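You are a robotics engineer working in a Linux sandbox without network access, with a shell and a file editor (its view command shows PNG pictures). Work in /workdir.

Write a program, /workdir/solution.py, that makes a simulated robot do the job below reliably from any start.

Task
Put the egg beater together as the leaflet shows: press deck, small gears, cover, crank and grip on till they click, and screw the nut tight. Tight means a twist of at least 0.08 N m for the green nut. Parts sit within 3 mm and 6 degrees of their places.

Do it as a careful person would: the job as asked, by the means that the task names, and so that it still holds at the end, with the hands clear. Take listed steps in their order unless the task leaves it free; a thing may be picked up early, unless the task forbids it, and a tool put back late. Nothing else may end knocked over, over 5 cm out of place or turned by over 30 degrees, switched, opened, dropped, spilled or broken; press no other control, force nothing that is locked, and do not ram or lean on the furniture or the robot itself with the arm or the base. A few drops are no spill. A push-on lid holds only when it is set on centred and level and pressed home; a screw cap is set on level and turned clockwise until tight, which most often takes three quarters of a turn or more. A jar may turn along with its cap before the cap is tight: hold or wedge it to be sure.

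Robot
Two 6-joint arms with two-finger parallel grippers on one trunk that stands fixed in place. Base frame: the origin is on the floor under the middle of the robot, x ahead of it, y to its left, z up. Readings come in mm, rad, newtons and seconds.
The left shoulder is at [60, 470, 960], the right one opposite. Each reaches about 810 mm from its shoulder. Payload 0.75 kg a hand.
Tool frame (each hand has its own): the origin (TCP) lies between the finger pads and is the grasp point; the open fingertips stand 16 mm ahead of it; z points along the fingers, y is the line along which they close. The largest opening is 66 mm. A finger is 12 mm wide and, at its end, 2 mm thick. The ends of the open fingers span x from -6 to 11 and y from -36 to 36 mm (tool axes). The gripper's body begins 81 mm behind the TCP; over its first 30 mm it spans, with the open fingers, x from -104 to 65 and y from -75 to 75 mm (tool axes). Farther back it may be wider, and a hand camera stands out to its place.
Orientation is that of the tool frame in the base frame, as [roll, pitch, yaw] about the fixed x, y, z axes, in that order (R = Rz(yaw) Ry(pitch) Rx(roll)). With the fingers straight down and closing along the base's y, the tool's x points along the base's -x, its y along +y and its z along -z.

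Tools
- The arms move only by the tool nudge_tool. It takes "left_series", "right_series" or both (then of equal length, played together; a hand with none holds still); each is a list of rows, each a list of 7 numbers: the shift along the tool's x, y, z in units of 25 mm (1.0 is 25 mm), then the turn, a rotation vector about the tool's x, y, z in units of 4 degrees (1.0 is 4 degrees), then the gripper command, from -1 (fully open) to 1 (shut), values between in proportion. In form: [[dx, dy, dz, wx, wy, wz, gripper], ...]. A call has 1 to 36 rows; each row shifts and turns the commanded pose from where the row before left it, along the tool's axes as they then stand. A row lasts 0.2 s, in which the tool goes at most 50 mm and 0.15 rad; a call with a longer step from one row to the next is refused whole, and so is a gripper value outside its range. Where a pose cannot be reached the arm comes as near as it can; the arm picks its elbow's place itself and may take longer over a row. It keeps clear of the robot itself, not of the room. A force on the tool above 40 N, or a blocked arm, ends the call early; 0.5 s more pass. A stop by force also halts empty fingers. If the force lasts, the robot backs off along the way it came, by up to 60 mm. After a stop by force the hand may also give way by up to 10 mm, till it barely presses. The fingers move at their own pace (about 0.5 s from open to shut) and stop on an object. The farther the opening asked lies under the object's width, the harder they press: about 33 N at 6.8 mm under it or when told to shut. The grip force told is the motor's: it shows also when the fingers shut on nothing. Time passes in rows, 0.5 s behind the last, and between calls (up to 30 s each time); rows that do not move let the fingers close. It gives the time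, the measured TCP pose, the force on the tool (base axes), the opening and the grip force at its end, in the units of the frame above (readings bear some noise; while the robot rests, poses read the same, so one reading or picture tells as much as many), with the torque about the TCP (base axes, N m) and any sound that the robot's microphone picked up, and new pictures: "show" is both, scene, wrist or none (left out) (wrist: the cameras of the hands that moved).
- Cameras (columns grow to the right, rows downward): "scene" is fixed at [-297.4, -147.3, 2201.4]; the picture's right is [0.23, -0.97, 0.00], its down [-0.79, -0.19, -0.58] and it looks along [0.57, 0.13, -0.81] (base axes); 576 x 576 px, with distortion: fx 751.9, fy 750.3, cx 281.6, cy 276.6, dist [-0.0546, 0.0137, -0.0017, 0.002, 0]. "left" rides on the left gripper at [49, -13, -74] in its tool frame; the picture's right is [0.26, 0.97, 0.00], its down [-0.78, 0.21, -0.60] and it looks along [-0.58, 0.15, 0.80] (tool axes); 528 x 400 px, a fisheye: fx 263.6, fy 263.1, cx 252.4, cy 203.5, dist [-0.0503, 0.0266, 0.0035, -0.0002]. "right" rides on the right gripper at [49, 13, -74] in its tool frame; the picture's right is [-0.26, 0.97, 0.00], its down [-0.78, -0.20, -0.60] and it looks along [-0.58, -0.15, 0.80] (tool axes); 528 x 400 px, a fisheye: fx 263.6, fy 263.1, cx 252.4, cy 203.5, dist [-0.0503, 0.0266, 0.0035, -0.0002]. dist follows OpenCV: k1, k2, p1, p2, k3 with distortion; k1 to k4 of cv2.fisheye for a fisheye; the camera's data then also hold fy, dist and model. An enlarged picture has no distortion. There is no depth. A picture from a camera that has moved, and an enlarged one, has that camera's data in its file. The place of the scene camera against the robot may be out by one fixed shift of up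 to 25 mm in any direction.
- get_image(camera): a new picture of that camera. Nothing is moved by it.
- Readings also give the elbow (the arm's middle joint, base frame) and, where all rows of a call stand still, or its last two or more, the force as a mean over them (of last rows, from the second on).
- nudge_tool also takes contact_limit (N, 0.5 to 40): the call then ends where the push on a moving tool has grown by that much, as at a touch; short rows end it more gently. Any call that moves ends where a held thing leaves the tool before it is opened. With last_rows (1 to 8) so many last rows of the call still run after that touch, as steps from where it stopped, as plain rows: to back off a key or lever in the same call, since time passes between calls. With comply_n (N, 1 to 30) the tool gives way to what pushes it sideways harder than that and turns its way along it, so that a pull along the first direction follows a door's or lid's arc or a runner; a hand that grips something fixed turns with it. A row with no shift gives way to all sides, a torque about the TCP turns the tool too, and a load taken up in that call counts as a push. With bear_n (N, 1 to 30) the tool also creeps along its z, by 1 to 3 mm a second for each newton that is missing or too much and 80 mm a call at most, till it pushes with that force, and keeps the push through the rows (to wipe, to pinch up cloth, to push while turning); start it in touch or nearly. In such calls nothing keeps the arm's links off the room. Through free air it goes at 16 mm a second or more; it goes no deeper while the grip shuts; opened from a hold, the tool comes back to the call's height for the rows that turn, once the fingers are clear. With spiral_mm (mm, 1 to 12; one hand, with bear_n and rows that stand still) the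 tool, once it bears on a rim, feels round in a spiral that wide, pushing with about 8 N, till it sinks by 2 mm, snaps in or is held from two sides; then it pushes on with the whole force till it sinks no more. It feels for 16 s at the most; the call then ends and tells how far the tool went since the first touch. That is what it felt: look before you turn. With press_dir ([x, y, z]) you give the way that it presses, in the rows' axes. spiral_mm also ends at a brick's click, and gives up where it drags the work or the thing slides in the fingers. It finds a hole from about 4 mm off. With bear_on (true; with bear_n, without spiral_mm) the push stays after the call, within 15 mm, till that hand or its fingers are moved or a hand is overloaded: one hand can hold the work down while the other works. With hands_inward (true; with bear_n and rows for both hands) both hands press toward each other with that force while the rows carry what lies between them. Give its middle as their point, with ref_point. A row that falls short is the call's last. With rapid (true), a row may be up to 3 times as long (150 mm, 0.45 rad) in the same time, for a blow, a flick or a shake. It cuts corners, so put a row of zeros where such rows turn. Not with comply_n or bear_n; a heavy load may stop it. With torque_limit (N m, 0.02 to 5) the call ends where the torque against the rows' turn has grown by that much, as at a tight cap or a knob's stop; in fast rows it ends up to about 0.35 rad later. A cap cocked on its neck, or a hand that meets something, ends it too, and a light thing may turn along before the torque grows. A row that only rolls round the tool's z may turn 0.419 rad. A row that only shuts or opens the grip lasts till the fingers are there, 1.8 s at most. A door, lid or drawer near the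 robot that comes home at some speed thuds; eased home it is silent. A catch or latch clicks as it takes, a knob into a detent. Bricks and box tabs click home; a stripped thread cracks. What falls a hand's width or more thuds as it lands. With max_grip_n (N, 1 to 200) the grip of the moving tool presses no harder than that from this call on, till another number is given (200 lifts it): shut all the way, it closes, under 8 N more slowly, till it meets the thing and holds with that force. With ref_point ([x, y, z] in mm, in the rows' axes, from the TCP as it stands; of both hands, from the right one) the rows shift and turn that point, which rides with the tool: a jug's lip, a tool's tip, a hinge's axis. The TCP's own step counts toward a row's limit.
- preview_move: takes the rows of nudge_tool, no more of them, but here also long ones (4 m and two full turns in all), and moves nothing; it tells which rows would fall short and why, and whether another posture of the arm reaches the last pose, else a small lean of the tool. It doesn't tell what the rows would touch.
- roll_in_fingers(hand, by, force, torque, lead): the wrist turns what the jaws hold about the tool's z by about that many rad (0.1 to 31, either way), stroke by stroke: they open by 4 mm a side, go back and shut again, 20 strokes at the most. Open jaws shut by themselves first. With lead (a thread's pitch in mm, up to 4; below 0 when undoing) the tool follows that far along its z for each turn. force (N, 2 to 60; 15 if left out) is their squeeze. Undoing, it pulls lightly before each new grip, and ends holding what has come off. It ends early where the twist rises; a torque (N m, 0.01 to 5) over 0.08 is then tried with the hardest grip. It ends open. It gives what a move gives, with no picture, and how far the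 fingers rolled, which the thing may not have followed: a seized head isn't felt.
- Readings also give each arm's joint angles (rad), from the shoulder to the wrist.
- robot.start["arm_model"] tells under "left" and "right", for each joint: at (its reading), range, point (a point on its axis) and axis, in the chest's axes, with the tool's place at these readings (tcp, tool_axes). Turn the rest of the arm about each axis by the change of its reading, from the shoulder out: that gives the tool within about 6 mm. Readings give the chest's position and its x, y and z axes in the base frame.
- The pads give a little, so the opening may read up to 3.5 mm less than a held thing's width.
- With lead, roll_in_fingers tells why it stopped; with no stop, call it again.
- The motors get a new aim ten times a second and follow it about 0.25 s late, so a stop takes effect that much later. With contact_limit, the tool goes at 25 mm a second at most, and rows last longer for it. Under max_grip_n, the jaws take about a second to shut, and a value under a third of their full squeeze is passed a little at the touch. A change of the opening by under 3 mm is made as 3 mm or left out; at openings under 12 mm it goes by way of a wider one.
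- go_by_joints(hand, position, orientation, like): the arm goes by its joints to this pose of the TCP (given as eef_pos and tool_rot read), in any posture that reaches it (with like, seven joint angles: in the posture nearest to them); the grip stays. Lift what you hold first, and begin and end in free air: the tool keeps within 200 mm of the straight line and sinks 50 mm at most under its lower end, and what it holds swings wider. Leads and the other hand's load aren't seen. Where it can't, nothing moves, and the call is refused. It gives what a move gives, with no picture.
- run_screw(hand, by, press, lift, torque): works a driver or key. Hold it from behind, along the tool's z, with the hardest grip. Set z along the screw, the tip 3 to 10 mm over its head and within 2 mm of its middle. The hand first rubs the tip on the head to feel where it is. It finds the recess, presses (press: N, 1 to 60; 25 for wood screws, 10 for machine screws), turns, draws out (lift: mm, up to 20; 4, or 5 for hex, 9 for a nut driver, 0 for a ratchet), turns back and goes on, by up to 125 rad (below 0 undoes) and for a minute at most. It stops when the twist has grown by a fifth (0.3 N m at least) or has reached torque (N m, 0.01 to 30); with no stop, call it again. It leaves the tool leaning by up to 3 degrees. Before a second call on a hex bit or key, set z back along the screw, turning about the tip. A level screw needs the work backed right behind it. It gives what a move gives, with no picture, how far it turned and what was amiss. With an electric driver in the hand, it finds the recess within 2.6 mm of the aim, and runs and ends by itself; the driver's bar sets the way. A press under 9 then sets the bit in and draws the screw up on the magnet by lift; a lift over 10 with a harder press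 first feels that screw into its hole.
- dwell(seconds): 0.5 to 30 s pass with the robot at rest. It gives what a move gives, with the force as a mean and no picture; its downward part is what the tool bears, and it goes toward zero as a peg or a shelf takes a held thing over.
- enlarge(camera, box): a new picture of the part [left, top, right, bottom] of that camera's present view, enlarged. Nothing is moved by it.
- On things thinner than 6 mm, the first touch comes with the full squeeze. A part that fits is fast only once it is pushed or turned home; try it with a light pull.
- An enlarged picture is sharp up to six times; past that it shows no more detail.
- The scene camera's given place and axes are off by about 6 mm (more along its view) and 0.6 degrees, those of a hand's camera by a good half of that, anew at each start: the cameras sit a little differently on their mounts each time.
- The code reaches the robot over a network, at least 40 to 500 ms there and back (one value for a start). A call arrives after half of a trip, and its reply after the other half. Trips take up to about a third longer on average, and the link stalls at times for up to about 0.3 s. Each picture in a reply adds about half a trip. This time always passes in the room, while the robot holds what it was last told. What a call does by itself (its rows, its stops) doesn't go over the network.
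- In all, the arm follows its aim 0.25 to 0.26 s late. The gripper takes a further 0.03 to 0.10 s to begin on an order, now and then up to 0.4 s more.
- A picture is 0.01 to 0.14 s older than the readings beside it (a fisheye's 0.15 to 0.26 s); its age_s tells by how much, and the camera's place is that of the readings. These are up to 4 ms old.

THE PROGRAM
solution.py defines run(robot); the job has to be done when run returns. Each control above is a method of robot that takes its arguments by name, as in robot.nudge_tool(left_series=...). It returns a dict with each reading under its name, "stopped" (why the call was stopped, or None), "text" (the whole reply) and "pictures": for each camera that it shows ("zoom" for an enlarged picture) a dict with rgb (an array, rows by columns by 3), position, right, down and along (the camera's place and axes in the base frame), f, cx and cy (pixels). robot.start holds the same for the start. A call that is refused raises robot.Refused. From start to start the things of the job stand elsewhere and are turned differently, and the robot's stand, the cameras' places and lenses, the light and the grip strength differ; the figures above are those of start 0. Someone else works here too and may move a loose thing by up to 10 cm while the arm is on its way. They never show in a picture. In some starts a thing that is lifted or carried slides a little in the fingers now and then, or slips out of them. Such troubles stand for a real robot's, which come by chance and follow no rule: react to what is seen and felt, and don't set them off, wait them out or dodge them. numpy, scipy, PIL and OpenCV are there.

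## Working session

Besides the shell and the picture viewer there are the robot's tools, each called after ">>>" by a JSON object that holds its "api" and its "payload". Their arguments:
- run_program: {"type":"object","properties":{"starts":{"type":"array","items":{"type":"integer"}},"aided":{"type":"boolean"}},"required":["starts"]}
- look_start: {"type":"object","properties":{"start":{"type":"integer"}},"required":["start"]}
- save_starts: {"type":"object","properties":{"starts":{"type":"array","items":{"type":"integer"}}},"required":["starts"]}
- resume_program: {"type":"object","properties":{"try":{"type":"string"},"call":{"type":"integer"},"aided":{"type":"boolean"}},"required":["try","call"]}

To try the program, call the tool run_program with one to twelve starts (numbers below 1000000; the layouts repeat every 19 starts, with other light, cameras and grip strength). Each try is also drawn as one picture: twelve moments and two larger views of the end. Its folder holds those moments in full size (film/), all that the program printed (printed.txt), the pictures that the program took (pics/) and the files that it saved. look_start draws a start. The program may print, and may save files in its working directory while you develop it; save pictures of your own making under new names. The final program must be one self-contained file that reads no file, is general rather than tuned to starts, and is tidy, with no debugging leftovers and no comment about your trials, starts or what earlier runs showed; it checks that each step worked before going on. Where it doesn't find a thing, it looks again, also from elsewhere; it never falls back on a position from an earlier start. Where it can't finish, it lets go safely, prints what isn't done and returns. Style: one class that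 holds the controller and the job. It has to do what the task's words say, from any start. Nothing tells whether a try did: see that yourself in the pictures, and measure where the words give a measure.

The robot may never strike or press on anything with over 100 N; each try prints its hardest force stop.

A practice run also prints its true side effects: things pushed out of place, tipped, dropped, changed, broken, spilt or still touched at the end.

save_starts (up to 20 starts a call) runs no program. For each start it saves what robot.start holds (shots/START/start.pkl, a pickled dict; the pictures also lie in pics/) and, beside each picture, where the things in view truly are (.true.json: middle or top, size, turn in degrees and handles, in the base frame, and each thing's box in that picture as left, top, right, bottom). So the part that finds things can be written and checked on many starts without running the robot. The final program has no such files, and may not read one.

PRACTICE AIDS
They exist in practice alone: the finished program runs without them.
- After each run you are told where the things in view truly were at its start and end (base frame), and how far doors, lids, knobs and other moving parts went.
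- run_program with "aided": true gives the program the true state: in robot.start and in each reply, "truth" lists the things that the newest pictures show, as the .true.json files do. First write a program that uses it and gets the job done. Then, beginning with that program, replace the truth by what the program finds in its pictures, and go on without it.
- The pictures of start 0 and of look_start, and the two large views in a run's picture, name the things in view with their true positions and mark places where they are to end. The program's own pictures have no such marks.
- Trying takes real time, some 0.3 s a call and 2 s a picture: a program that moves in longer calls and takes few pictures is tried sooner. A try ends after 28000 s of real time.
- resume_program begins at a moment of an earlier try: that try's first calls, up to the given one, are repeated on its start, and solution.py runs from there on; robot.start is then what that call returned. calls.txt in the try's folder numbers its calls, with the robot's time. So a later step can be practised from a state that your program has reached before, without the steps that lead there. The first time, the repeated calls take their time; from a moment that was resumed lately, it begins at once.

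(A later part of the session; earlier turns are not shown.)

```bash
cd /workdir && cat src/a_head.py src/a_shapes.py
```

```text
"""Assemble the egg beater: whisks, deck, drive gear, small gears, cover, crank, grip and nut.

Lengths are mm and angles rad. The arms calibrate themselves on the worktop's grain; all poses
are then true ones, as the hand cameras see them.
"""
from types import SimpleNamespace as Record

import cv2
import numpy as np
from scipy.spatial.transform import Rotation

HANDS = ("left", "right")
OTHER = {"left": "right", "right": "left"}
MOVING = [0, 1, 3, 4, 5, 6]
TOP = 900.0
UP = np.array([0.0, 0.0, 1.0])
DEG = np.pi / 180


def turn(vector):
    """The rotation matrix of a rotation vector."""
    return cv2.Rodrigues(np.asarray(vector, float))[0]


def turn_of(matrix):
    """The rotation vector of a rotation matrix."""
    return Rotation.from_matrix(matrix).as_rotvec()


def unit(v):
    return v / np.maximum(np.linalg.norm(v, axis=-1, keepdims=True), 1e-12)


def square_up(matrix):
    u, _, vt = np.linalg.svd(matrix)
    return u @ vt


def wrap(angle, period=2 * np.pi):
    return (angle + period / 2) % period - period / 2


def heading(angle):
    return np.array([np.cos(angle), np.sin(angle), 0.0])


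def bearing(v):
    return np.arctan2(v[1], v[0])


def leaning(lean, azimuth, roll=0.0):
    """Tool axes with the fingers leaning from straight down toward the azimuth."""
    z = np.sin(lean) * heading(azimuth) - np.cos(lean) * UP
    y = heading(azimuth + np.pi / 2)
    return np.c_[np.cross(y, z), y, z] @ turn([0, 0, roll])


def to_pixels(view, local):
    """Pixels of points that are given in a camera's own axes."""
    x, y, z = local[..., 0], local[..., 1], local[..., 2]
    if view.dist is None:
        scale = 1 / np.maximum(z, 1e-3)
    else:
        radius = np.hypot(x, y) + 1e-9
        angle = np.arctan2(radius, z)
        scale = angle * np.polyval([*view.dist[::-1], 1], angle ** 2) / radius
    return np.stack([x * scale, y * scale], -1) * view.focal + view.centre


def to_rays(view, pixels):
    """Unit rays through pixels, in the camera's own axes."""
    flat = (np.asarray(pixels, float) - view.centre) / view.focal
    if view.dist is None:
        return unit(np.concatenate([flat, np.ones_like(flat[..., :1])], -1))
    radius = np.linalg.norm(flat, axis=-1, keepdims=True) + 1e-9
    angle = radius
    for _ in range(10):
        angle = radius / np.polyval([*view.dist[::-1], 1], angle ** 2)
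    return np.concatenate([flat / radius * np.sin(angle), np.cos(angle)], -1)


def project(view, points):
    return to_pixels(view, (np.asarray(points, float) - view.place) @ view.axes)


def on_level(view, pixels, height):
    """Where the rays through pixels meet a level plane."""
    rays = to_rays(view, pixels) @ view.axes.T
    return view.place + rays * ((height - view.place[2]) / rays[..., 2:])


def sample(image, pixels, outside=0):
    pixels = pixels.astype(np.float32)
    return cv2.remap(image, pixels[..., 0], pixels[..., 1], cv2.INTER_LINEAR,
                     borderMode=cv2.BORDER_CONSTANT, borderValue=(outside,) * 4)


def blur(image, sigma):
    return cv2.GaussianBlur(image, (0, 0), sigma)


def widen(mask, size):
    return cv2.dilate(mask.astype(np.uint8), np.ones((size, size), np.uint8)) > 0


# The part of the worktop that is mapped, one cell to the millimetre.
GRID = np.stack([*np.mgrid[180:720, -620:460], np.full((540, 1080), TOP)], -1).astype(float)

# Spreads of an arm's errors: joint zeros, sag, base shift, camera shift, camera turn, base tilt.
ERROR_SPREAD = np.r_[[4 * DEG] * 6, [0.3 * DEG] * 3, [6.0] * 3, [4.0] * 3, [0.4 * DEG] * 5]

# Poses from which the worktop is surveyed: the TCP, then lean, azimuth and roll in degrees.
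SURVEY = {
    "left": [(300, 260, 1120, -5, -10, 0), (330, 210, 1110, 20, -60, -35), (340, 70, 1110, 5, -20, 0),
             (420, 60, 1085, 42, -55, 0), (400, 170, 1090, 35, -25, 25), (330, 150, 1120, 12, -90, -30)],
    "right": [(300, -340, 1110, -5, 0, 0), (360, -400, 1090, 22, 20, 40), (300, -130, 1110, 0, 0, 0),
              (380, -250, 1100, 20, 0, -10), (430, -110, 1070, 42, 50, 0), (420, -260, 1050, 40, 60, 25),
              (350, -90, 1100, 18, 85, 25)],
}
PARK = {"left": np.array([250.0, 330.0, 1170.0]), "right": np.array([270.0, -370.0, 1150.0])}

# Reading less command of each joint while it turns backward and forward.
PLAY = np.array([[0.1, 2.0, 0.8, 0.2, 0.45, 0.2], [-0.1, -0.1, 0.1, -0.2, -0.2, -0.2]]) * DEG


class Trouble(Exception):
    """A step cannot be finished."""


def shape(lathes=(), rings=(), blocks=(), lines=()):
    """A part's outline, with its origin in the middle of its foot.

    lathes: (x, y, [(radius, z), ...]), turned solids that show edges and hide things.
    rings: (x, y, radius, z), further circular edges.
    blocks: (x, y, radius, low z, high z), cylinders that only hide things.
    lines: (start, end), straight edges.
    """
    rings, blocks, cones = list(rings), list(blocks), []
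    for x, y, profile in lathes:
        rings += [(x, y, r, z) for r, z in profile]
        for (r0, z0), (r1, z1) in zip(profile, profile[1:]):
            if z1 - z0 > 0.3:
                cones.append((x, y, r0, z0, r1, z1))
                blocks.append((x, y, min(r0, r1), z0, z1))
    return Record(rings=rings, cones=cones, blocks=np.array(blocks, float), lines=list(lines))


SPACING = 27.0
SIDES = (-SPACING, SPACING)
SHAPES = {
    "jar": shape([(0, y, [(8, 6), (8, 9), (2, 9), (2, 21)]) for y in SIDES],
                 [(0, 0, 64, 0), (0, 0, 64, 4), (0, 0, 64, 92), (0, 0, 61, 92)]),
    "whisk": shape([(0, 0, [(5.5, 0), (5.5, 14), (3, 17), (3, 106), (1.8, 108)])]),
    "deck": shape([(0, 0, [(60, 0), (60, 5), (66, 5), (66, 9)]), (0, 0, [(47, 9), (47, 13)]),
                   (0, 0, [(5, 9), (5, 58), (3, 60), (3, 71)])],
                  [(0, y, 3.5, 9) for y in SIDES] + [(0, 0, 44, 13)]),
    "drive": shape([(0, 0, [(9.5, 8), (9.5, 34), (8.8, 34.7), (8, 34.7), (8, 45.3), (7.3, 46)])],
                   [(0, 0, 5.3, 46)], [(0, 0, 19, 0, 8)]),
    "gear": shape([(0, 0, [(6.5, 9), (6.5, 18)])], [(0, 0, 3, 18)], [(0, 0, 9, 0, 9)]),
    "cover": shape([(0, 0, [(51, 0), (51, 22), (50, 23), (15, 23), (15, 32), (14, 33)])], [(0, 0, 10, 33)]),
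    "crank": shape([(0, 0, [(14, 0), (14, 11)]), (50, 0, [(3, 8), (3, 26)])], [(0, 0, 8.2, 11)]),
    "grip": shape([(0, 0, [(9, 0), (9, 21), (10.5, 26), (9, 30)])]),
    "nut": shape([(0, 0, [(12.5, 0), (12.5, 13), (9.5, 16)])]),
}


def part(kind, place, axes=np.eye(3)):
    return Record(kind=kind, place=np.array(place, float), axes=np.array(axes, float))


def outline(thing, eye, gap):
    """Points along a part's edges as seen from the eye, their tangents and their edge numbers."""
    model = SHAPES[thing.kind]
    eye = (eye - thing.place) @ thing.axes
    lines = list(model.lines)
    for x, y, r0, z0, r1, z1 in model.cones:
        toward = eye - [x, y, z0]
        cosine = (r0 + (r1 - r0) / (z1 - z0) * toward[2]) / np.hypot(*toward[:2])
        for side in (-1, 1):
            out = heading(bearing(toward) + side * np.arccos(np.clip(cosine, -1, 1)))
            ends = [x, y, z0] + r0 * out, [x, y, z1] + r1 * out
            lines.append(ends[::side] if abs(cosine) < 0.9 else None)
    pieces = []
    for number, (x, y, radius, z) in enumerate(model.rings):
        angles = np.linspace(0, 2 * np.pi, max(8, int(2 * np.pi * radius / gap)), endpoint=False)
        out = np.c_[np.cos(angles), np.sin(angles), 0 * angles]
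        pieces.append(([x, y, z] + radius * out, np.cross(UP, out), np.full(len(out), number)))
    for number, line in enumerate(lines, len(model.rings)):
        if line is not None:
            start, span = np.array(line[0]), np.subtract(line[1], line[0])
            count = int(np.linalg.norm(span) / gap)
            pieces.append((start + span * (np.arange(count)[:, None] + 0.5) / max(count, 1),
                           np.tile(unit(span), (count, 1)), np.full(count, number)))
    points, tangents, numbers = map(np.concatenate, zip(*pieces))
    return thing.place + points @ thing.axes.T, tangents @ thing.axes.T, numbers


def hidden_by(thing, points, eye):
    """Which points a part hides from the eye."""
    start = (points - thing.place) @ thing.axes
    ray = (eye - points) @ thing.axes + 1e-9
    hidden = np.zeros(len(points), bool)
    for x, y, radius, low, high in SHAPES[thing.kind].blocks:
        ends = (np.array([[low + 0.03], [high - 0.03]]) - start[:, 2]) / ray[:, 2]
        first, last = np.maximum(ends.min(0), 0), np.minimum(ends.max(0), 1)
        flat = start[:, :2] - [x, y]
        nearest = np.clip(-(flat * ray[:, :2]).sum(1) / (ray[:, :2] ** 2).sum(1), first, last)
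        hidden |= (first < last) & (np.linalg.norm(flat + nearest[:, None] * ray[:, :2], axis=1)
                                    < radius - 0.05)
    return hidden


def hidden_by_fingers(hand, points, eye):
    """Which points the fingers of a hand, given as (TCP, axes, opening), hide from the eye."""
    tcp, axes, opening = hand
    hidden = np.zeros(len(points), bool)
    for side in (-1, 1):
        mirror = np.array([1, side, 1])
        start = (points - tcp) @ axes * mirror - [0, opening / 2, 0]
        ray = (eye - points) @ axes * mirror
        room, rate = FINGER[:, 3] - start @ FINGER[:, :3].T, ray @ FINGER[:, :3].T + 1e-12
        first = np.where(rate < 0, room / rate, 0).max(1)
        last = np.where(rate > 0, room / rate, 1).min(1)
        hidden |= np.maximum(first, 0) < np.minimum(last, 1)
    return hidden


# One finger as half-spaces a x + b y + c z <= d, with y from its inner face outward.
FINGER = np.array([[0, -1, 0, 0.3], [0, 0, 1, 17], [0, 0, -1, 75], [0, 1, 0.5, 12],
                   [1, 0, 0.1, 13.5], [-1, 0, 0.3, 12]])


def contrast(view, sigma):
    """The picture's colour gradients, by columns and by rows."""
    cache = vars(view).setdefault("gradients", {})
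    if sigma not in cache:
        smooth = blur(np.sqrt(view.rgb.astype(np.float32) + 8), sigma)
        grey = smooth.mean(2, keepdims=True)
        smooth = grey + 1.6 * (smooth - grey)
        cache[sigma] = [cv2.Sobel(smooth, cv2.CV_32F, *order, scale=sigma / 8)
                        for order in ((1, 0), (0, 1))]
    return cache[sigma]


def edge_strength(view, pixels, normals, sigma):
    """How plainly an edge with these normals runs through these pixels, from 0 to 1."""
    by_x, by_y = (sample(image, pixels) for image in contrast(view, sigma))
    nx, ny = normals[:, None, :1], normals[:, None, 1:]
    across = ((by_x * nx + by_y * ny) ** 2).sum(2)
    along = ((by_y * nx - by_x * ny) ** 2).sum(2)
    strength = np.sqrt(np.maximum(across - 3 * along, 0))
    return strength / (strength + 0.35)


def visible_edges(view, thing, scene):
    """The edge points of a part that the view shows, with pixels, normals and numbers."""
    scale = view.focal[0] / np.linalg.norm(thing.place - view.place)
    points, tangents, numbers = outline(thing, view.place, max(5 / scale, 0.5))
    pixels = project(view, points)
    seen = ((pixels > 4) & (pixels < np.array(view.rgb.shape[1::-1]) - 5)).all(1)
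    seen &= (points - view.place) @ view.axes[:, 2] > 10
    for other in scene:
        seen &= ~hidden_by(other, points, view.place)
    for hand in view.hands:
        seen &= ~hidden_by_fingers(hand, points, view.place)
    along = unit(project(view, points + 0.01 * tangents) - pixels)
    return points[seen], pixels[seen], (along[:, ::-1] * [1, -1])[seen], numbers[seen]


def pixel_slopes(view, points):
    """How the pixels of points move with the points."""
    pixels = project(view, points)
    return np.stack([project(view, points + 0.01 * axis) - pixels for axis in np.eye(3)], -1) / 0.01


def displace(thing, shift, spin, pivot):
    rotation = turn(spin)
    thing.place = pivot + rotation @ (thing.place - pivot) + shift
    thing.axes = rotation @ thing.axes


def search(views, things, scene, reach, step=None):
    """Shift parts together, within the reach along x, y and z, to where most edges show."""
    step = step or max(0.5, max(reach) / 9)
    shifts = np.stack(np.meshgrid(*[np.arange(-int(r / step), int(r / step) + 1) * step
                                    for r in reach]), -1).reshape(-1, 3)
    score = np.zeros(len(shifts))
    for view in views:
        for thing in things:
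            points, pixels, normals, _ = visible_edges(view, thing, scene)
            if len(points):
                few = slice(None, None, 1 + len(points) // 250)
                moved = pixels[few, None] + shifts @ pixel_slopes(view, points[few]).transpose(0, 2, 1)
                scale = view.focal[0] / np.linalg.norm(thing.place - view.place)
                sigma = int(np.clip(0.45 * step * scale + 0.5, 1, 4))
                score += edge_strength(view, moved, normals[few], sigma).sum(0) * few.step
    best = shifts[np.argmax(score)]
    for thing in things:
        thing.place = thing.place + best
    return best


def fit(views, groups, scene, widths=(0.8, 0.5, 0.3, 0.2, 0.12, 0.12), slack=1.0):
    """Move groups of parts, and the views a little, until the parts' edges lie on those seen.

    A group is (parts, pivot, spreads of the shift and the turn in base axes). The share of each
    group's edges that was found in each view is returned.
    """
    spreads = np.concatenate([group[2] for group in groups]
                             + [slack * np.array([0.25] * 3 + [0.05 * DEG] * 3)] * len(views))
    total = np.zeros(len(spreads))
    found = np.zeros((len(groups), len(views), 2))
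    for width in widths:
        normal, pull = np.eye(len(total)), -total
        found[:] = 0
        for v, view in enumerate(views):
            for g, (things, pivot, _) in enumerate(groups):
                for thing in things:
                    points, pixels, normals, _ = visible_edges(view, thing, scene)
                    if not len(points):
                        continue
                    slopes = np.einsum("na,nai->ni", normals, pixel_slopes(view, points))
                    scale = np.linalg.norm(slopes, axis=1).mean()
                    offsets, weights = nearest_edges(view, pixels, normals, max(width * scale, 1.0))
                    found[g, v] += (weights > 0.15).sum(), len(points)
                    rows = np.zeros((len(points), len(total)))
                    rows[:, 6 * g:6 * g + 6] = np.c_[slopes, np.cross(points - pivot, slopes)]
                    at = 6 * (len(groups) + v)
                    rows[:, at:at + 6] = -np.c_[slopes, np.cross(points - view.place, slopes)]
                    rows *= spreads
                    weights = weights / max(width * scale, 1.5) ** 2
                    normal += (rows * weights[:, None]).T @ rows
                    pull = pull + rows.T @ (weights * offsets)
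        step = np.linalg.solve(normal, pull)
        total = total + step
        step = (step * spreads).reshape(-1, 6)
        for (things, pivot, _), change in zip(groups, step):
            for thing in things:
                displace(thing, change[:3], change[3:], pivot)
        for view, change in zip(views, step[len(groups):]):
            displace(view, change[:3], change[3:], view.place)
    return found


def nearest_edges(view, pixels, normals, width):
    """For each edge point, the offset in pixels to the edge that it most likely is, and its weight."""
    offsets = np.arange(-int(2.5 * width) - 2, int(2.5 * width) + 3, dtype=float)
    tangents = normals[:, ::-1] * [-1, 1]
    strength = np.mean([edge_strength(view, (pixels + shift * tangents)[:, None]
                                      + offsets[:, None] * normals[:, None], normals, 1)
                        for shift in (-2.0, 0.0, 2.0)], 0)
    before, middle, after = strength[:, :-2], strength[:, 1:-1], strength[:, 2:]
    peaks = (middle > before) & (middle >= after)
    fine = offsets[1:-1] + peaks * (after - before) / (2 * np.maximum(2 * middle - before - after, 1e-6))
    merit = peaks * middle * np.exp(-0.5 * (fine / width) ** 2)
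    best = np.arange(len(pixels)), merit.argmax(1)
    return fine[best], merit[best]
```

```bash
cd /workdir && cat src/b_arm.py src/c_cal.py
```

```text
class EggBeater:
    """The controller of both arms and the job that they do."""

    def __init__(self, robot):
        self.robot = robot
        self.reading = robot.start
        self.sounds = []
        self.arms = {hand: self.make_arm(hand) for hand in HANDS}

    # ---- Kinematics ----

    def make_arm(self, hand):
        model = self.reading["arm_model"][hand]
        chest = np.array(self.reading["chest position"])
        points = np.array(model["point"])[MOVING] + chest
        return Record(zero=np.array(model["at"])[MOVING], limits=np.array(model["range"])[MOVING],
                      points=points, axes=unit(np.array(model["axis"])[MOVING]),
                      tcp=np.array(model["tcp"]) + chest,
                      tool=square_up(np.array(model["tool_axes"]).T), shoulder=points[1],
                      errors=np.zeros(len(ERROR_SPREAD)), play=PLAY.copy(), command=None,
                      grip=-1.0, mount=None)

    def forward(self, hand, joints):
        """The TCP, the tool axes and the Jacobian of the ideal arm."""
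        arm = self.arms[hand]
        rotation, shift = np.eye(3), np.zeros(3)
        points, axes = np.empty((6, 3)), np.empty((6, 3))
        for i in range(6):
            points[i], axes[i] = rotation @ arm.points[i] + shift, rotation @ arm.axes[i]
            step = turn(arm.axes[i] * (joints[i] - arm.zero[i]))
            shift = shift + rotation @ (arm.points[i] - step @ arm.points[i])
            rotation = rotation @ step
        tcp = rotation @ arm.tcp + shift
        return tcp, rotation @ arm.tool, np.r_[np.cross(axes, tcp - points).T, axes.T]

    def true_forward(self, hand, joints, errors=None):
        """As forward, but for the real arm at these joint readings."""
        errors = self.arms[hand].errors if errors is None else errors
        bent = joints + errors[:6]
        bent[[1, 2, 4]] -= errors[6:9] * self.forward(hand, joints)[2][2, [1, 2, 4]] / 300
        tcp, axes, jacobian = self.forward(hand, bent)
        shoulder, tilt = self.arms[hand].shoulder, turn([*errors[18:20], 0])
        return shoulder + errors[9:12] + tilt @ (tcp - shoulder), tilt @ axes, jacobian

    def inverse(self, hand, place, axes, joints, model=None):
        """The joint readings, near the given ones, for a pose; None if it is out of reach."""
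        limits = self.arms[hand].limits
        for _ in range(40):
            tcp, tool, jacobian = (model or self.true_forward)(hand, joints)
            miss = np.r_[place - tcp, turn_of(axes @ tool.T)]
            if np.abs(miss * [1, 1, 1, 200, 200, 200]).max() < 0.01:
                inside = (joints > limits[:, 0] + 0.04) & (joints < limits[:, 1] - 0.04)
                return joints if inside.all() else None
            step = np.linalg.lstsq(jacobian, miss, rcond=None)[0]
            joints = joints + step * min(1, 0.3 / np.abs(step).max())
        return None

    def read_pose(self, hand):
        return (np.array(self.reading[hand + "_eef_pos"]),
                Rotation.from_euler("xyz", self.reading[hand + "_tool_rot"]).as_matrix())

    def joints(self, hand):
        """The joint readings, refined by the finer reading of the TCP."""
        coarse = np.array(self.reading[hand + "_joint angles"])[MOVING]
        place, axes = self.read_pose(hand)
        tcp, tool, jacobian = self.forward(hand, coarse)
        weight = np.array([30, 30, 30, 3000, 3000, 3000])
        miss = np.r_[place - tcp, turn_of(axes @ tool.T)] * weight
        system = np.r_[jacobian * weight[:, None], 3000 * np.eye(6)]
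        return coarse + np.linalg.lstsq(system, np.r_[miss, np.zeros(6)], rcond=None)[0]

    def pose(self, hand):
        return self.true_forward(hand, self.joints(hand))[:2]

    def azimuth(self, hand, place):
        return bearing(place - self.arms[hand].shoulder)

    def stretch(self, hand, place, axes):
        """How far the wrist is from the shoulder at this pose."""
        return np.linalg.norm(place - 200 * axes[:, 2] - self.arms[hand].shoulder)

    # ---- Motion ----

    def take(self, reply):
        self.reading = reply
        self.sounds += [line for line in reply["text"].lower().splitlines()
                        if any(word in line for word in ("sound", "click", "crack", "thud"))]

    def synchronise(self, hand, rise=20.0):
        """Give the arm, in free air, an absolute command, so that its command is known."""
        place, axes = self.read_pose(hand)
        place = place + rise * UP
        joints = self.inverse(hand, place, axes, self.joints(hand), self.forward)
        if joints is None:
            joints = self.joints(hand)
            place, axes = self.forward(hand, joints)[:2]
        self.take(self.robot.go_by_joints(
            hand=hand, position=place.tolist(), like=self.reading[hand + "_joint angles"],
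            orientation=Rotation.from_matrix(axes).as_euler("xyz").tolist()))
        self.arms[hand].command = joints

    def rows(self, hand, commands):
        """The rows that take the arm's command through these joint angles."""
        arm = self.arms[hand]
        place, axes = self.forward(hand, arm.command)[:2]
        rows = []
        for command in commands:
            goal, goal_axes = self.forward(hand, command)[:2]
            spin = turn_of(axes.T @ goal_axes)
            count = 1 + int(max(np.linalg.norm(goal - place) / 48, np.linalg.norm(spin) / 0.145))
            for _ in range(count):
                shift = axes.T @ (goal - place) / count
                rows.append([*(shift / 25), *(spin / count / (4 * DEG)), arm.grip])
                axes = axes @ turn(spin / count)
            place, arm.command = goal, command
        return [[float(value) for value in row] for row in rows]

    def send(self, hand, commands, rest=0, **options):
        """Play joint commands; False if the robot stopped them."""
        rows = self.rows(hand, [*commands] + [commands[-1]] * rest)
        for first in range(0, len(rows), 36):
            self.take(self.robot.nudge_tool(**{hand + "_series": rows[first:first + 36]}, **options))
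            if self.reading["stopped"]:
                self.arms[hand].command = self.joints(hand)
                return False
        return True

    def lead(self, hand, path):
        """Commands that make the joints follow a path in spite of their play."""
        arm = self.arms[hand]
        before = self.joints(hand)
        lag = before - arm.command
        commands = []
        for joints in path:
            change = joints - before
            wanted = np.where(change > 0, arm.play[1], arm.play[0])
            lag = lag + (wanted - lag) * np.clip(np.abs(change) / (0.03 * DEG), 0, 1)
            commands.append(joints - lag)
            before = joints
        return commands

    def learn_play(self, hand, change):
        """Note the lag of each joint that has just turned by this much."""
        arm = self.arms[hand]
        lag = self.joints(hand) - arm.command
        for i in np.flatnonzero(np.abs(change) > 0.04 * DEG):
            side = int(change[i] > 0)
            surprise = lag[i] - arm.play[side, i]
            arm.play[side, i] += surprise
            arm.play[1 - side, i] += 0.5 * surprise
            arm.play[1 - side, i] += 0.1 * (lag[i] + PLAY[1 - side, i] - PLAY[side, i]
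                                            - arm.play[1 - side, i])

    def path(self, hand, poses, step):
        """Joint angles along straight lines through poses of the true tool."""
        joints = self.joints(hand)
        place, axes = self.true_forward(hand, joints)[:2]
        path = []
        for goal, goal_axes in poses:
            spin = turn_of(goal_axes @ axes.T)
            count = 1 + int(max(np.linalg.norm(goal - place), 300 * np.linalg.norm(spin)) / step)
            for share in np.arange(1, count + 1) / count:
                found = self.inverse(hand, place + (goal - place) * share,
                                     turn(spin * share) @ axes, joints)
                if found is None and share == 1:
                    raise Trouble(f"the {hand} hand cannot reach {np.round(goal)}")
                if found is not None:
                    joints = found
                    path.append(joints)
            place, axes = goal, goal_axes
        return path

    def move(self, hand, *poses, step=35.0, rest=0):
        """Go through poses in free air."""
        before = self.joints(hand)
        path = self.path(hand, poses, step)
        if not self.send(hand, self.lead(hand, path), rest):
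            raise Trouble(f"the {hand} hand was stopped: {self.reading['stopped']}")
        last = path[-2] if len(path) > 1 else before
        agree = (self.joints(hand) - last) * (path[-1] - last) > 0
        self.learn_play(hand, np.where(agree, self.joints(hand) - last, 0))

    def miss(self, hand, place, axes, point=np.zeros(3)):
        """How far a point of the tool is from where this pose puts it, and the turn missing."""
        tcp, tool = self.pose(hand)
        return place + axes @ point - tcp - tool @ point, turn_of(axes @ tool.T)

    def settle(self, hand, place, axes, within=0.3, point=np.zeros(3), tries=8):
        """Correct the pose until a point of the tool is within so much of its place."""
        for _ in range(tries):
            shift, spin = self.miss(hand, place, axes, point)
            if (np.linalg.norm(shift * [1, 1, 0.4]) < within
                    and np.linalg.norm(spin) < within * 1.5 * DEG):
                return True
            self.move(hand, (place, axes))
        return False

    def set_grip(self, hand, opening, force=200):
        """Open the fingers to a width, or shut them with opening 0."""
        arm = self.arms[hand]
        arm.grip = float(np.clip(1 - opening / 33, -1, 1))
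        self.send(hand, [arm.command], rest=1, max_grip_n=force)
        return self.reading[hand + "_grip_width"]

    def park(self, hand):
        self.move(hand, (PARK[hand], leaning(10 * DEG, self.azimuth(hand, PARK[hand]))))

    # ---- Pictures and calibration ----

    def make_view(self, hand, picture):
        arm = self.arms[hand]
        if arm.mount is None:
            place, axes = self.read_pose(hand)
            seen = square_up(np.c_[picture["right"], picture["down"], picture["along"]])
            arm.mount = (axes.T @ (picture["position"] - place), axes.T @ seen)
        view = Record(hand=hand, rgb=picture["rgb"], joints=self.joints(hand),
                      focal=np.array([picture["f"], picture.get("fy", picture["f"])]),
                      centre=np.array([picture["cx"], picture["cy"]]), dist=picture.get("dist"),
                      opening=self.reading[hand + "_grip_width"])
        view.place, view.axes = self.camera_pose(hand, view.joints)
        return view

    def camera_pose(self, hand, joints, errors=None):
        arm = self.arms[hand]
        errors = arm.errors if errors is None else errors
        tcp, tool, _ = self.true_forward(hand, joints, errors)
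        return tcp + tool @ (arm.mount[0] + errors[12:15]), tool @ turn(errors[15:18]) @ arm.mount[1]

    def look(self, hand):
        """The whole picture of a hand's camera."""
        view = self.make_view(hand, self.robot.get_image(camera=hand)["pictures"][hand])
        self.arms[hand].lens = view
        return view

    def zoom(self, hand, points):
        """An enlarged picture of a hand's camera that takes in these points."""
        lens = Record(**vars(self.arms[hand].lens))
        lens.place, lens.axes = self.camera_pose(hand, self.joints(hand))
        pixels = project(lens, points)
        size = np.array(lens.rgb.shape[1::-1])
        half = np.clip(np.ptp(pixels, axis=0).max() / 2, 42, 150)
        middle = np.clip((pixels.min(0) + pixels.max(0)) / 2, half, size - half)
        box = np.round(np.r_[middle - half, middle + half]).astype(int).tolist()
        return self.make_view(hand, self.robot.enlarge(camera=hand, box=box)["pictures"]["zoom"])

    @staticmethod
    def grain(view):
        """The worktop's grain as seen from straight above, and where it is plain to see."""
        pixels = project(view, GRID)
        grey = np.log(sample(view.rgb, pixels).astype(np.float32).mean(2) + 10)
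        grain = blur(grey, 1.0) - blur(grey, 4.0)
        reach = np.linalg.norm(GRID - view.place, axis=2)
        coarseness = reach ** 2 / (view.place[2] - TOP) / view.focal[0]
        inside = sample(np.ones(view.rgb.shape[:2], np.float32), pixels) > 0.99
        edges = np.abs(blur(grey, 2.0) - blur(grey, 6.0)) > 0.13
        return grain, ~widen(edges | ~inside | (coarseness > 2.8), 5)

    @staticmethod
    def match_grain(first, second, search, half=12):
        """Pairs of cells at which two maps of the grain show the same patch."""
        room = ~widen(~first[1], 2 * half + 1) & ~widen(~second[1], half)
        border = search + half
        pairs = []
        for cell in np.argwhere(room[border:-border:16, border:-border:16]) * 16 + border:
            i, j = cell
            score = cv2.matchTemplate(second[0][i - border:i + border + 1, j - border:j + border + 1],
                                      first[0][i - half:i + half + 1, j - half:j + half + 1],
                                      cv2.TM_CCOEFF_NORMED)
            a, b = np.unravel_index(score.argmax(), score.shape)
            if score[a, b] > 0.6 and 0 < a < 2 * search and 0 < b < 2 * search:
                peaks = np.array([score[a - 1:a + 2, b], score[a, b - 1:b + 2]])
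                fine = (peaks[:, 2] - peaks[:, 0]) / (2 * (peaks @ [-1, 2, -1]) + 1e-9)
                pairs.append([cell, cell + [a - search, b - search] + fine])
        return np.reshape(pairs, (-1, 2, 2))

    def calibrate(self, views):
        """Fit the errors of both arms, so that all views agree about the worktop's grain."""
        for search, spreads in ((50, (30, 15, 8, 4, 2, 1)), (8, (2, 1, 0.5)), (3, (0.5, 0.4))):
            maps = [self.grain(view) for view in views]
            links = []
            for i, j in zip(*np.triu_indices(len(views), 1)):
                cells = self.match_grain(maps[i], maps[j], search)
                if len(cells) >= 6:
                    points = GRID[0, 0] + np.pad(cells, ((0, 0), (0, 0), (0, 1)))
                    links.append([(k, (points[:, side] - views[k].place) @ views[k].axes)
                                  for side, k in enumerate((i, j))])
            if not links:
                return 0, np.inf
            for spread in spreads:
                misses = self.refine_errors(views, links, spread)
        return int((misses < 1).sum()), float(np.median(misses))

    def refine_errors(self, views, links, spread):
        """One robust least-squares step on the arms' errors and a small slack of each view."""
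        count = len(ERROR_SPREAD)
        slack = np.tile([0.25, 0.25, 0.25, 0.04 * DEG, 0.04 * DEG, 0.04 * DEG], len(views))
        chain = np.c_[np.zeros((6 * len(views), 2 * count)), np.diag(slack)]
        for k, view in enumerate(views):
            errors = self.arms[view.hand].errors
            for i, change in enumerate(np.diag(ERROR_SPREAD) * 1e-3):
                place, axes = self.camera_pose(view.hand, view.joints, errors + change)
                chain[6 * k:6 * k + 6, HANDS.index(view.hand) * count + i] = 1e3 * np.r_[
                    place - view.place, turn_of(axes @ view.axes.T)]
        normal, pull, misses = np.zeros((len(slack),) * 2), np.zeros(len(slack)), []
        for link in links:
            spots, slopes = [], []
            for k, rays in link:
                rays = rays @ views[k].axes.T
                rays = rays * (TOP - views[k].place[2]) / rays[:, 2:]
                slide = np.eye(3)[:2] - rays[:, :2, None] / rays[:, 2:, None] * UP
                spots.append((views[k].place + rays)[:, :2])
                slopes.append(np.concatenate([slide, np.cross(rays[:, None], slide)], 2))
            miss, slope = spots[0] - spots[1], np.concatenate([slopes[0], -slopes[1]], 2)
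            misses.append(np.linalg.norm(miss, axis=1))
            weight = 1 / (spread ** 2 + misses[-1] ** 2)
            index = np.concatenate([6 * k + np.arange(6) for k, _ in link])
            normal[np.ix_(index, index)] += np.einsum("n,nai,naj->ij", weight, slope, slope)
            pull[index] += np.einsum("n,nai,na->i", weight, slope, miss)
        now = np.r_[np.concatenate([self.arms[hand].errors / ERROR_SPREAD for hand in HANDS]),
                    np.zeros(len(slack))]
        step = -np.linalg.solve(chain.T @ normal @ chain + np.eye(len(now)), chain.T @ pull + now)
        for i, hand in enumerate(HANDS):
            self.arms[hand].errors += step[i * count:(i + 1) * count] * ERROR_SPREAD
        for view in views:
            view.place, view.axes = self.camera_pose(view.hand, view.joints)
        self.slack = (step[2 * count:] * slack).reshape(-1, 6)
        return np.concatenate(misses)

    def survey(self):
        """Look at the worktop from many poses and calibrate both arms on the pictures."""
        for hand in HANDS:
            self.synchronise(hand)
        self.park("right")
        views = []
        for hand in HANDS:
            for *place, lean, azimuth, roll in SURVEY[hand]:
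                self.move(hand, (np.array(place, float), leaning(lean * DEG, azimuth * DEG, roll * DEG)),
                          rest=3)
                views.append(self.look(hand))
            self.park(hand)
        agreed, miss = self.calibrate(views)
        print(f"calibrated on {agreed} patches that agree to {miss:.2f} mm")
        return views
```

```bash
cd /workdir && cat tools/devjob.py tools/meas.py tools/dev.py tools/mont.py tools/tab.py; cat solution.py; ls runs
```

```text
from dev import *; from job import *
from PIL import Image
class Dev(EggBeater):
    """dev helpers: keep views, checkpoint state for resume"""
    def __init__(s,robot):
        s.calls=0; s.kept=[]; s.raw=robot; outer=s
        class W:
            start=robot.start; Refused=getattr(robot,'Refused',Exception)
            def __getattr__(w,n):
                def f(**k):
                    outer.calls+=1; r=getattr(robot,n)(**k)
                    if 'truth' in r: outer.note_truth(r['truth'])
                    return r
                return f
        s.truth={}
        if 'arm_model' in robot.start: super().__init__(W())
        else: s.robot=W()
        if 'truth' in robot.start: s.note_truth(robot.start['truth'])
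    def note_truth(s,T):
        for n in {t['name'] for t in T}:
            new=[t for t in T if t['name']==n]
            if n in('small gear','beater whisk') and len(new)==1 and len(s.truth.get(n,[]))==2:
                old=s.truth[n]; k=int(np.argmin([np.linalg.norm(np.subtract(o['centre'],new[0]['centre'])) for o in old])); old[k]=new[0]
            else: s.truth[n]=new
    def keep(s,tag,v):
        v.tag=tag; v.tool=s.pose(v.hand); s.kept.append(v); Image.fromarray(v.rgb).save(f'k{len(s.kept)-1:03d}_{tag}.png'); return v
    def dump(s): pickle.dump(dict(views=s.kept,arms=s.arms,truth=s.truth),open('kept.pkl','wb'))
    def checkpoint(s,name):
        print('CHECKPOINT',name,'call',s.calls)
        pickle.dump({k:v for k,v in vars(s).items() if k not in('robot','raw','kept')},open(f'cp_{name}.pkl','wb'))
    def restore(s,path):
        vars(s).update(pickle.load(open(path,'rb')))
    def aim(s,hand,target,dist,down,az,pix=18,roll=0):
        """tool pose whose camera sees target at dist, looking down by `down` deg, target `pix` deg above picture centre"""
        R=leaning((90-down-37+pix)*DEG,az,roll); d=np.cos(down*DEG)*heading(az)-np.sin(down*DEG)*UP
        return np.asarray(target,float)-dist*d-R@s.arms[hand].mount[0],R
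    def hop(s,hand,p,R,z=1090,**k):
        p0,R0=s.pose(hand); a=p0.copy(); b=p.copy(); a[2]=max(a[2],z); b[2]=max(b[2],z)
        s.move(hand,*[x for x in [(a,R0),(b,R)] if s.stretch(hand,*x)<598],(p,R),**k)
def ball(c,r): return np.asarray(c,float)+r*np.r_[np.eye(3),-np.eye(3)]
def overlay(v,things,scene=None,k=2,flip=True):
    im=cv2.resize(v.rgb,None,fx=k,fy=k,interpolation=cv2.INTER_CUBIC)
    if not hasattr(v,'hands'): v.hands=[]
    for t in things:
        pts,px,n,num=visible_edges(v,t,scene or things)
        for p in px: cv2.circle(im,tuple(np.round(((p+.5)*k-.5)*8).astype(int)),8,(0,255,255) if t.kind not in('drive',) else (255,255,0),-1,cv2.LINE_AA,3)
    return np.ascontiguousarray(im[::-1,::-1]) if flip and v.hand!='scene' else im
from mont import mont
import sys; sys.path.insert(0,'/workdir/tools')
from devjob import *
K=pickle.load(open('runs/005_start0/kept.pkl','rb')); V=K['views']; T=K['truth']
j=Dev(Record(start={})); j.restore('runs/005_start0/cp_cal.pkl')
for v in V: v.hands=[(*v.tool,v.opening)]
names=dict(drive='drive gear',gear='small gear',grip='crank grip',nut='green nut',cover='gear cover',crank='crank arm',deck='gear deck',whisk='beater whisk',jar='beating jar')
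def start(kind):
    t=T[names[kind]][1 if kind=='whisk' else 0]; c=np.array(t['centre']); yaw=t['yaw']*DEG
    c[:2]+=[-0.0075*c[1]-1,0.0075*c[0]+2.5]; R=turn([0,0,yaw]); p=np.array([c[0],c[1],t['foot_top_z'][0]])
    if kind in('deck','jar'): R=turn([0,0,yaw+np.pi/2]) if kind=='jar' else turn([0,0,yaw+np.pi/2+0])
    if kind=='crank': p-=23*R[:,0]
    if kind=='grip':
        R=turn([0,0,yaw-np.pi/2])@turn([0,87*DEG,0]); p=c-15*R[:,2]
    return part(kind,p,R),[v for v in V if v.tag==names[kind].replace(' ','_')]
def shape_res(t,vs):
    m=SHAPES[t.kind]; out={}
    for v in vs:
        pts,px,n,num=visible_edges(v,t,[t]); sl=np.einsum("na,nai->ni",n,pixel_slopes(v,pts)); sc=np.linalg.norm(sl,axis=1).mean()
        off,w=nearest_edges(v,px,n,W*sc); loc=(pts-t.place)@t.axes; sl=sl@t.axes
        for k in np.unique(num):
            s=num==k; nr=len(m.rings); nl=len(m.lines)
            if nr<=k<nr+nl: continue
            e=m.rings[k] if k<nr else m.cones[(k-nr-nl)//2]
            rad=unit((loc[s]-[e[0],e[1],0])*[1,1,0])
            out.setdefault(tuple(e),[]).append(np.c_[(sl[s]*rad).sum(1),sl[s,2]*(k<nr),off[s],w[s]])
    for e,a in out.items():
        a=np.concatenate(a); w=a[:,3].copy()
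        for i in range(6):
            x=np.linalg.solve((a[:,:2]*w[:,None]).T@a[:,:2]+np.eye(2)*1,(a[:,:2]*w[:,None]).T@a[:,2]); w=a[:,3]/(1+((a[:,2]-a[:,:2]@x)/1.)**2)
        print('   ',e,'dr,dz',x,'n',len(a),'w',w.mean().round(2))
if __name__=='__main__':
    ims=[]; W=float(sys.argv[1])
    for kind in sys.argv[2:]:
        t,vs=start(kind)
        b=search(vs,[t],[t],(5,5,0)); sp=[3,3,0.01,0,0,.1] if kind!='grip' else [3,3,1,.05,.05,.1]
        if kind=='whisk': sp=[3,3,.5,.02,.02,0]
        f=fit(vs,[([t],t.place.copy(),sp)],[t],widths=(1.5,1,.8,.5,.3,.2,.2))
        print(kind,b,t.place,turn_of(t.axes)/DEG,t.axes[:,2],f[0].tolist()); shape_res(t,vs)
        ims+=[overlay(v,[t]) for v in vs]
    mont(ims,'v/a.png',3,660)
import sys,glob,pickle,time,os
import numpy as np
np.set_printoptions(precision=2,suppress=True,linewidth=200)
def source():
    return ''.join(open(f).read() for f in sorted(glob.glob('/workdir/src/*.py')))
def load():
    open('/workdir/tools/job.py','w').write(source())
if __name__=='__main__':
    load()
    if len(sys.argv)>1:
        open('/workdir/solution.py','w').write(source()+'\n\n'+open(sys.argv[1]).read())
import sys
from PIL import Image
def mont(files, out, cols=3, size=None):
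    ims=[Image.open(f).convert('RGB') if isinstance(f,str) else Image.fromarray(f) for f in files]
    if size: ims=[im.resize((size,int(im.height*size/im.width)),Image.LANCZOS) for im in ims]
    w=max(i.width for i in ims); h=max(i.height for i in ims)
    rows=(len(ims)+cols-1)//cols
    M=Image.new('RGB',(w*cols,h*rows))
    for k,im in enumerate(ims): M.paste(im,((k%cols)*w,(k//cols)*h))
    M.save(out)
if __name__=='__main__':
    out=sys.argv[1]; cols=int(sys.argv[2]); size=int(sys.argv[3]) or None
    mont(sys.argv[4:],out,cols,size)
import json,pickle,numpy as np
for s in range(19):
    st=pickle.load(open(f'shots/{s}/start.pkl','rb'))
    T={}
    th=[]
    for c in ['scene','left','right']:
        for t in json.load(open(f'shots/{s}/pics/000_{c}.true.json'))['things']:
            k=(t['name'],tuple(t['centre']))
            if k not in T: T[k]=t
    p=st['pictures']['scene']
    print('==',s,'cam',p['position'],round(p['f']),'L',st['left_eef_pos'],'R',st['right_eef_pos'],'chest',st['chest position'], st['arm_model']['left']['point'][1],st['arm_model']['right']['point'][1])
    print('   ', '; '.join(f"{t['name'].split()[-1] if 'gear' not in t['name'] else t['name']} {[int(x) for x in t['centre']]} {t.get('yaw'):.0f}"+(f" T{t['tilt']}" if t['tilt'] else '') for t in T.values() if 'dial' not in t['name'] and 'yaw' in t))
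    if s<19: print('    ', [ (t['name'].split()[-1],[int(x) for x in t['size']]) for t in T.values() if 'size' in t and t['name']!='leaflet'])
import sys; sys.path.insert(0,'/workdir/tools')
from devjob import *
def run(robot):
    j=Dev(robot); j.restore('/workdir/runs/005_start0/cp_cal.pkl'); h='right'
    def show(tag):
        p,R=j.pose(h); a=j.arms[h]; pc,Rc,_=j.true_forward(h,a.command)
        print(tag,p,turn_of(R@R0.T)/DEG,'cmd',pc,'lag',(j.joints(h)-a.command)/DEG,j.reading.get(h+'_mean force',j.reading[h+'_wrist_force']),j.reading[h+'_wrist_torque'],j.reading['stopped'])
        log.append((tag,j.joints(h),a.command.copy(),j.reading.get(h+'_mean force',j.reading[h+'_wrist_force']),j.reading[h+'_wrist_torque']))
    log=[]
    try:
        # look at the gripper
        j.move('left',(np.array([330,120,1090.]),leaning(50*DEG,-80*DEG)),rest=2)
        for az in (10,60):
            j.move(h,(np.array([430,-170,1050.]),leaning(45*DEG,az*DEG)),rest=2); j.look('left')
            p,R=j.pose(h); j.keep('gripper',j.zoom('left',ball(p-60*R[:,2],130)))
        print(j.set_grip(h,0)); j.keep('shut',j.look(h)); j.keep('gripper',j.zoom('left',ball(p-30*R[:,2],70)))
        R0=leaning(45*DEG,0.); p0=np.array([580,-440,930.])
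        j.hop(h,p0,R0,z=1020); print(j.settle(h,p0,R0)); show('hover')
        for z in range(928,908,-2):
            j.move(h,(np.array([580,-440,z]),R0)); show(f'z{z}')
        pc,Rc,_=j.forward(h,j.arms[h].command)
        for d in (3,6,10,15,20,25,30,40):
            q=j.inverse(h,pc-d*UP,Rc,j.arms[h].command,j.forward)
            ok=j.send(h,[q],rest=2); show(f'over{d}')
            if not ok or j.reading[h+'_wrist_force'][2]>25: break
        j.keep('press',j.look(h))
        j.move(h,(p0,R0),step=10); j.settle(h,p0,R0); show('back')
        j.move(h,(p0-12*UP,R0)); show('near')
        R=j.read_pose(h)[1]
        for n in (10,20):
            r=j.robot.nudge_tool(right_series=[[0,0,0,0,0,0,1]]*10,bear_n=n,press_dir=(R.T@-UP).tolist()); j.take(r); print(r['text'].split('chest axes')[0][-700:], r['text'].split('chest axes')[1]); show(f'bear{n}')
            j.send(h,[j.arms[h].command],rest=2); show('after')
        j.move(h,(p0,R0),step=10); show('back')
    finally: j.dump(); pickle.dump(log,open('log.pkl','wb'))
001_start0
003_start0
004_start0
005_start0
006_start0
```

```bash
cd /workdir && python3 tools/dev.py && python3 tools/meas.py 0.8 grip cover crank deck; ls runs/005_start0 runs/006_start0 | head -100
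```

```text
grip [3.89 2.78 0.  ] [ 517.02 -272.77  908.62] [ 104.64   25.65 -117.96] [-0.88 -0.46  0.12] [[146.0, 373.0], [236.0, 431.0], [209.0, 392.0]]
    (0, 0, 9, 0) dr,dz [0.24 0.34] n 154 w 0.06
    (0, 0, 9, 21) dr,dz [0.38 1.25] n 154 w 0.15
    (0, 0, 10.5, 26) dr,dz [ 0.01 -0.16] n 250 w 0.24
    (0, 0, 9, 30) dr,dz [ 0.21 -0.22] n 310 w 0.17
    (0, 0, 9, 0, 9, 21) dr,dz [-0.05  0.  ] n 230 w 0.03
    (0, 0, 9, 21, 10.5, 26) dr,dz [0.06 0.  ] n 54 w 0.26
    (0, 0, 10.5, 26, 9, 30) dr,dz [0.15 0.  ] n 44 w 0.49
cover [ 5.   -0.56  0.  ] [ 572.1  -184.37  900.  ] [  -0.   -0. -111.] [0. 0. 1.] [[251.0, 712.0], [393.0, 650.0]]
    (0, 0, 10, 33) dr,dz [ 0.49 -0.43] n 107 w 0.31
    (0, 0, 51, 0) dr,dz [-0.14 -1.04] n 182 w 0.38
    (0, 0, 51, 22) dr,dz [-0.09  0.08] n 226 w 0.42
    (0, 0, 50, 23) dr,dz [0.05 0.26] n 430 w 0.33
    (0, 0, 15, 23) dr,dz [ 0.61 -0.1 ] n 81 w 0.3
    (0, 0, 15, 32) dr,dz [-0.09  0.31] n 106 w 0.22
    (0, 0, 14, 33) dr,dz [0.98 0.33] n 150 w 0.08
    (0, 0, 51, 0, 51, 22) dr,dz [-0.14  0.  ] n 43 w 0.54
    (0, 0, 51, 22, 50, 23) dr,dz [0.18 0.  ] n 2 w 0.63
    (0, 0, 15, 23, 15, 32) dr,dz [0.83 0.  ] n 30 w 0.19
    (0, 0, 15, 32, 14, 33) dr,dz [0.05 0.  ] n 4 w 0.2
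crank [5.   1.67 0.  ] [421.41  43.   900.  ] [  -0.     -0.   -123.95] [0. 0. 1.] [[192.0, 261.0], [169.0, 260.0]]
    (0, 0, 8.2, 11) dr,dz [0.02 0.01] n 103 w 0.82
    (0, 0, 14, 0) dr,dz [ 0.03 -1.08] n 80 w 0.24
    (0, 0, 14, 11) dr,dz [0.18 0.03] n 177 w 0.81
    (50, 0, 3, 8) dr,dz [0.02 0.31] n 21 w 0.12
    (50, 0, 3, 26) dr,dz [ 0.37 -0.26] n 37 w 0.08
    (0, 0, 14, 0, 14, 11) dr,dz [0.09 0.  ] n 33 w 0.62
    (50, 0, 3, 8, 3, 26) dr,dz [0.05 0.  ] n 70 w 0.36
deck [ 5.   -0.56  0.  ] [548.38 207.26 900.  ] [ 0.    0.   17.06] [0. 0. 1.] [[445.0, 799.0], [361.0, 804.0], [287.0, 698.0]]
    (0, 0, 44, 13) dr,dz [-0.23 -0.32] n 505 w 0.15
    (0, 0, 66, 5) dr,dz [0.23 1.75] n 141 w 0.8
    (0, 0, 66, 9) dr,dz [0.19 1.85] n 561 w 0.34
    (0, 0, 47, 9) dr,dz [-0.38 -0.81] n 224 w 0.17
    (0, 0, 47, 13) dr,dz [-0.07  0.02] n 537 w 0.23
    (0, 0, 5, 58) dr,dz [-0.05  0.01] n 45 w 0.25
    (0, 0, 3, 60) dr,dz [-0.02 -0.29] n 19 w 0.33
    (0, 0, 3, 71) dr,dz [0.04 0.24] n 35 w 0.14
    (0, 0, 66, 5, 66, 9) dr,dz [0.23 0.  ] n 10 w 0.77
    (0, 0, 47, 9, 47, 13) dr,dz [-0.33  0.  ] n 12 w 0.57
    (0, 0, 5, 9, 5, 58) dr,dz [-0.02  0.  ] n 170 w 0.62
    (0, 0, 3, 60, 3, 71) dr,dz [-0.06  0.  ] n 38 w 0.58
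runs/005_start0:
calls.txt
cp_cal.pkl
cp_end.pkl
film
film.png
k000_survey.png
k001_survey.png
k002_survey.png
k003_survey.png
k004_survey.png
k005_survey.png
k006_survey.png
k007_survey.png
k008_survey.png
k009_survey.png
k010_survey.png
k011_survey.png
k012_survey.png
k013_drive_gear.png
k014_drive_gear.png
k015_drive_gear.png
k016_small_gear.png
k017_small_gear.png
k018_small_gear.png
k019_crank_grip.png
k020_crank_grip.png
k021_crank_grip.png
k022_green_nut.png
k023_green_nut.png
k024_green_nut.png
k025_gear_cover.png
k026_gear_cover.png
k027_crank_arm.png
k028_crank_arm.png
k029_gear_deck.png
k030_gear_deck.png
k031_gear_deck.png
k032_beater_whisk.png
k033_beater_whisk.png
k034_beater_whisk.png
k035_beating_jar.png
k036_beating_jar.png
kept.pkl
pics
printed.txt
solution.py

runs/006_start0:
calls.txt
film
film.png
k000_gripper.png
k001_gripper.png
k002_shut.png
k003_gripper.png
k004_press.png
kept.pkl
log.pkl
pics
printed.txt
solution.py
```

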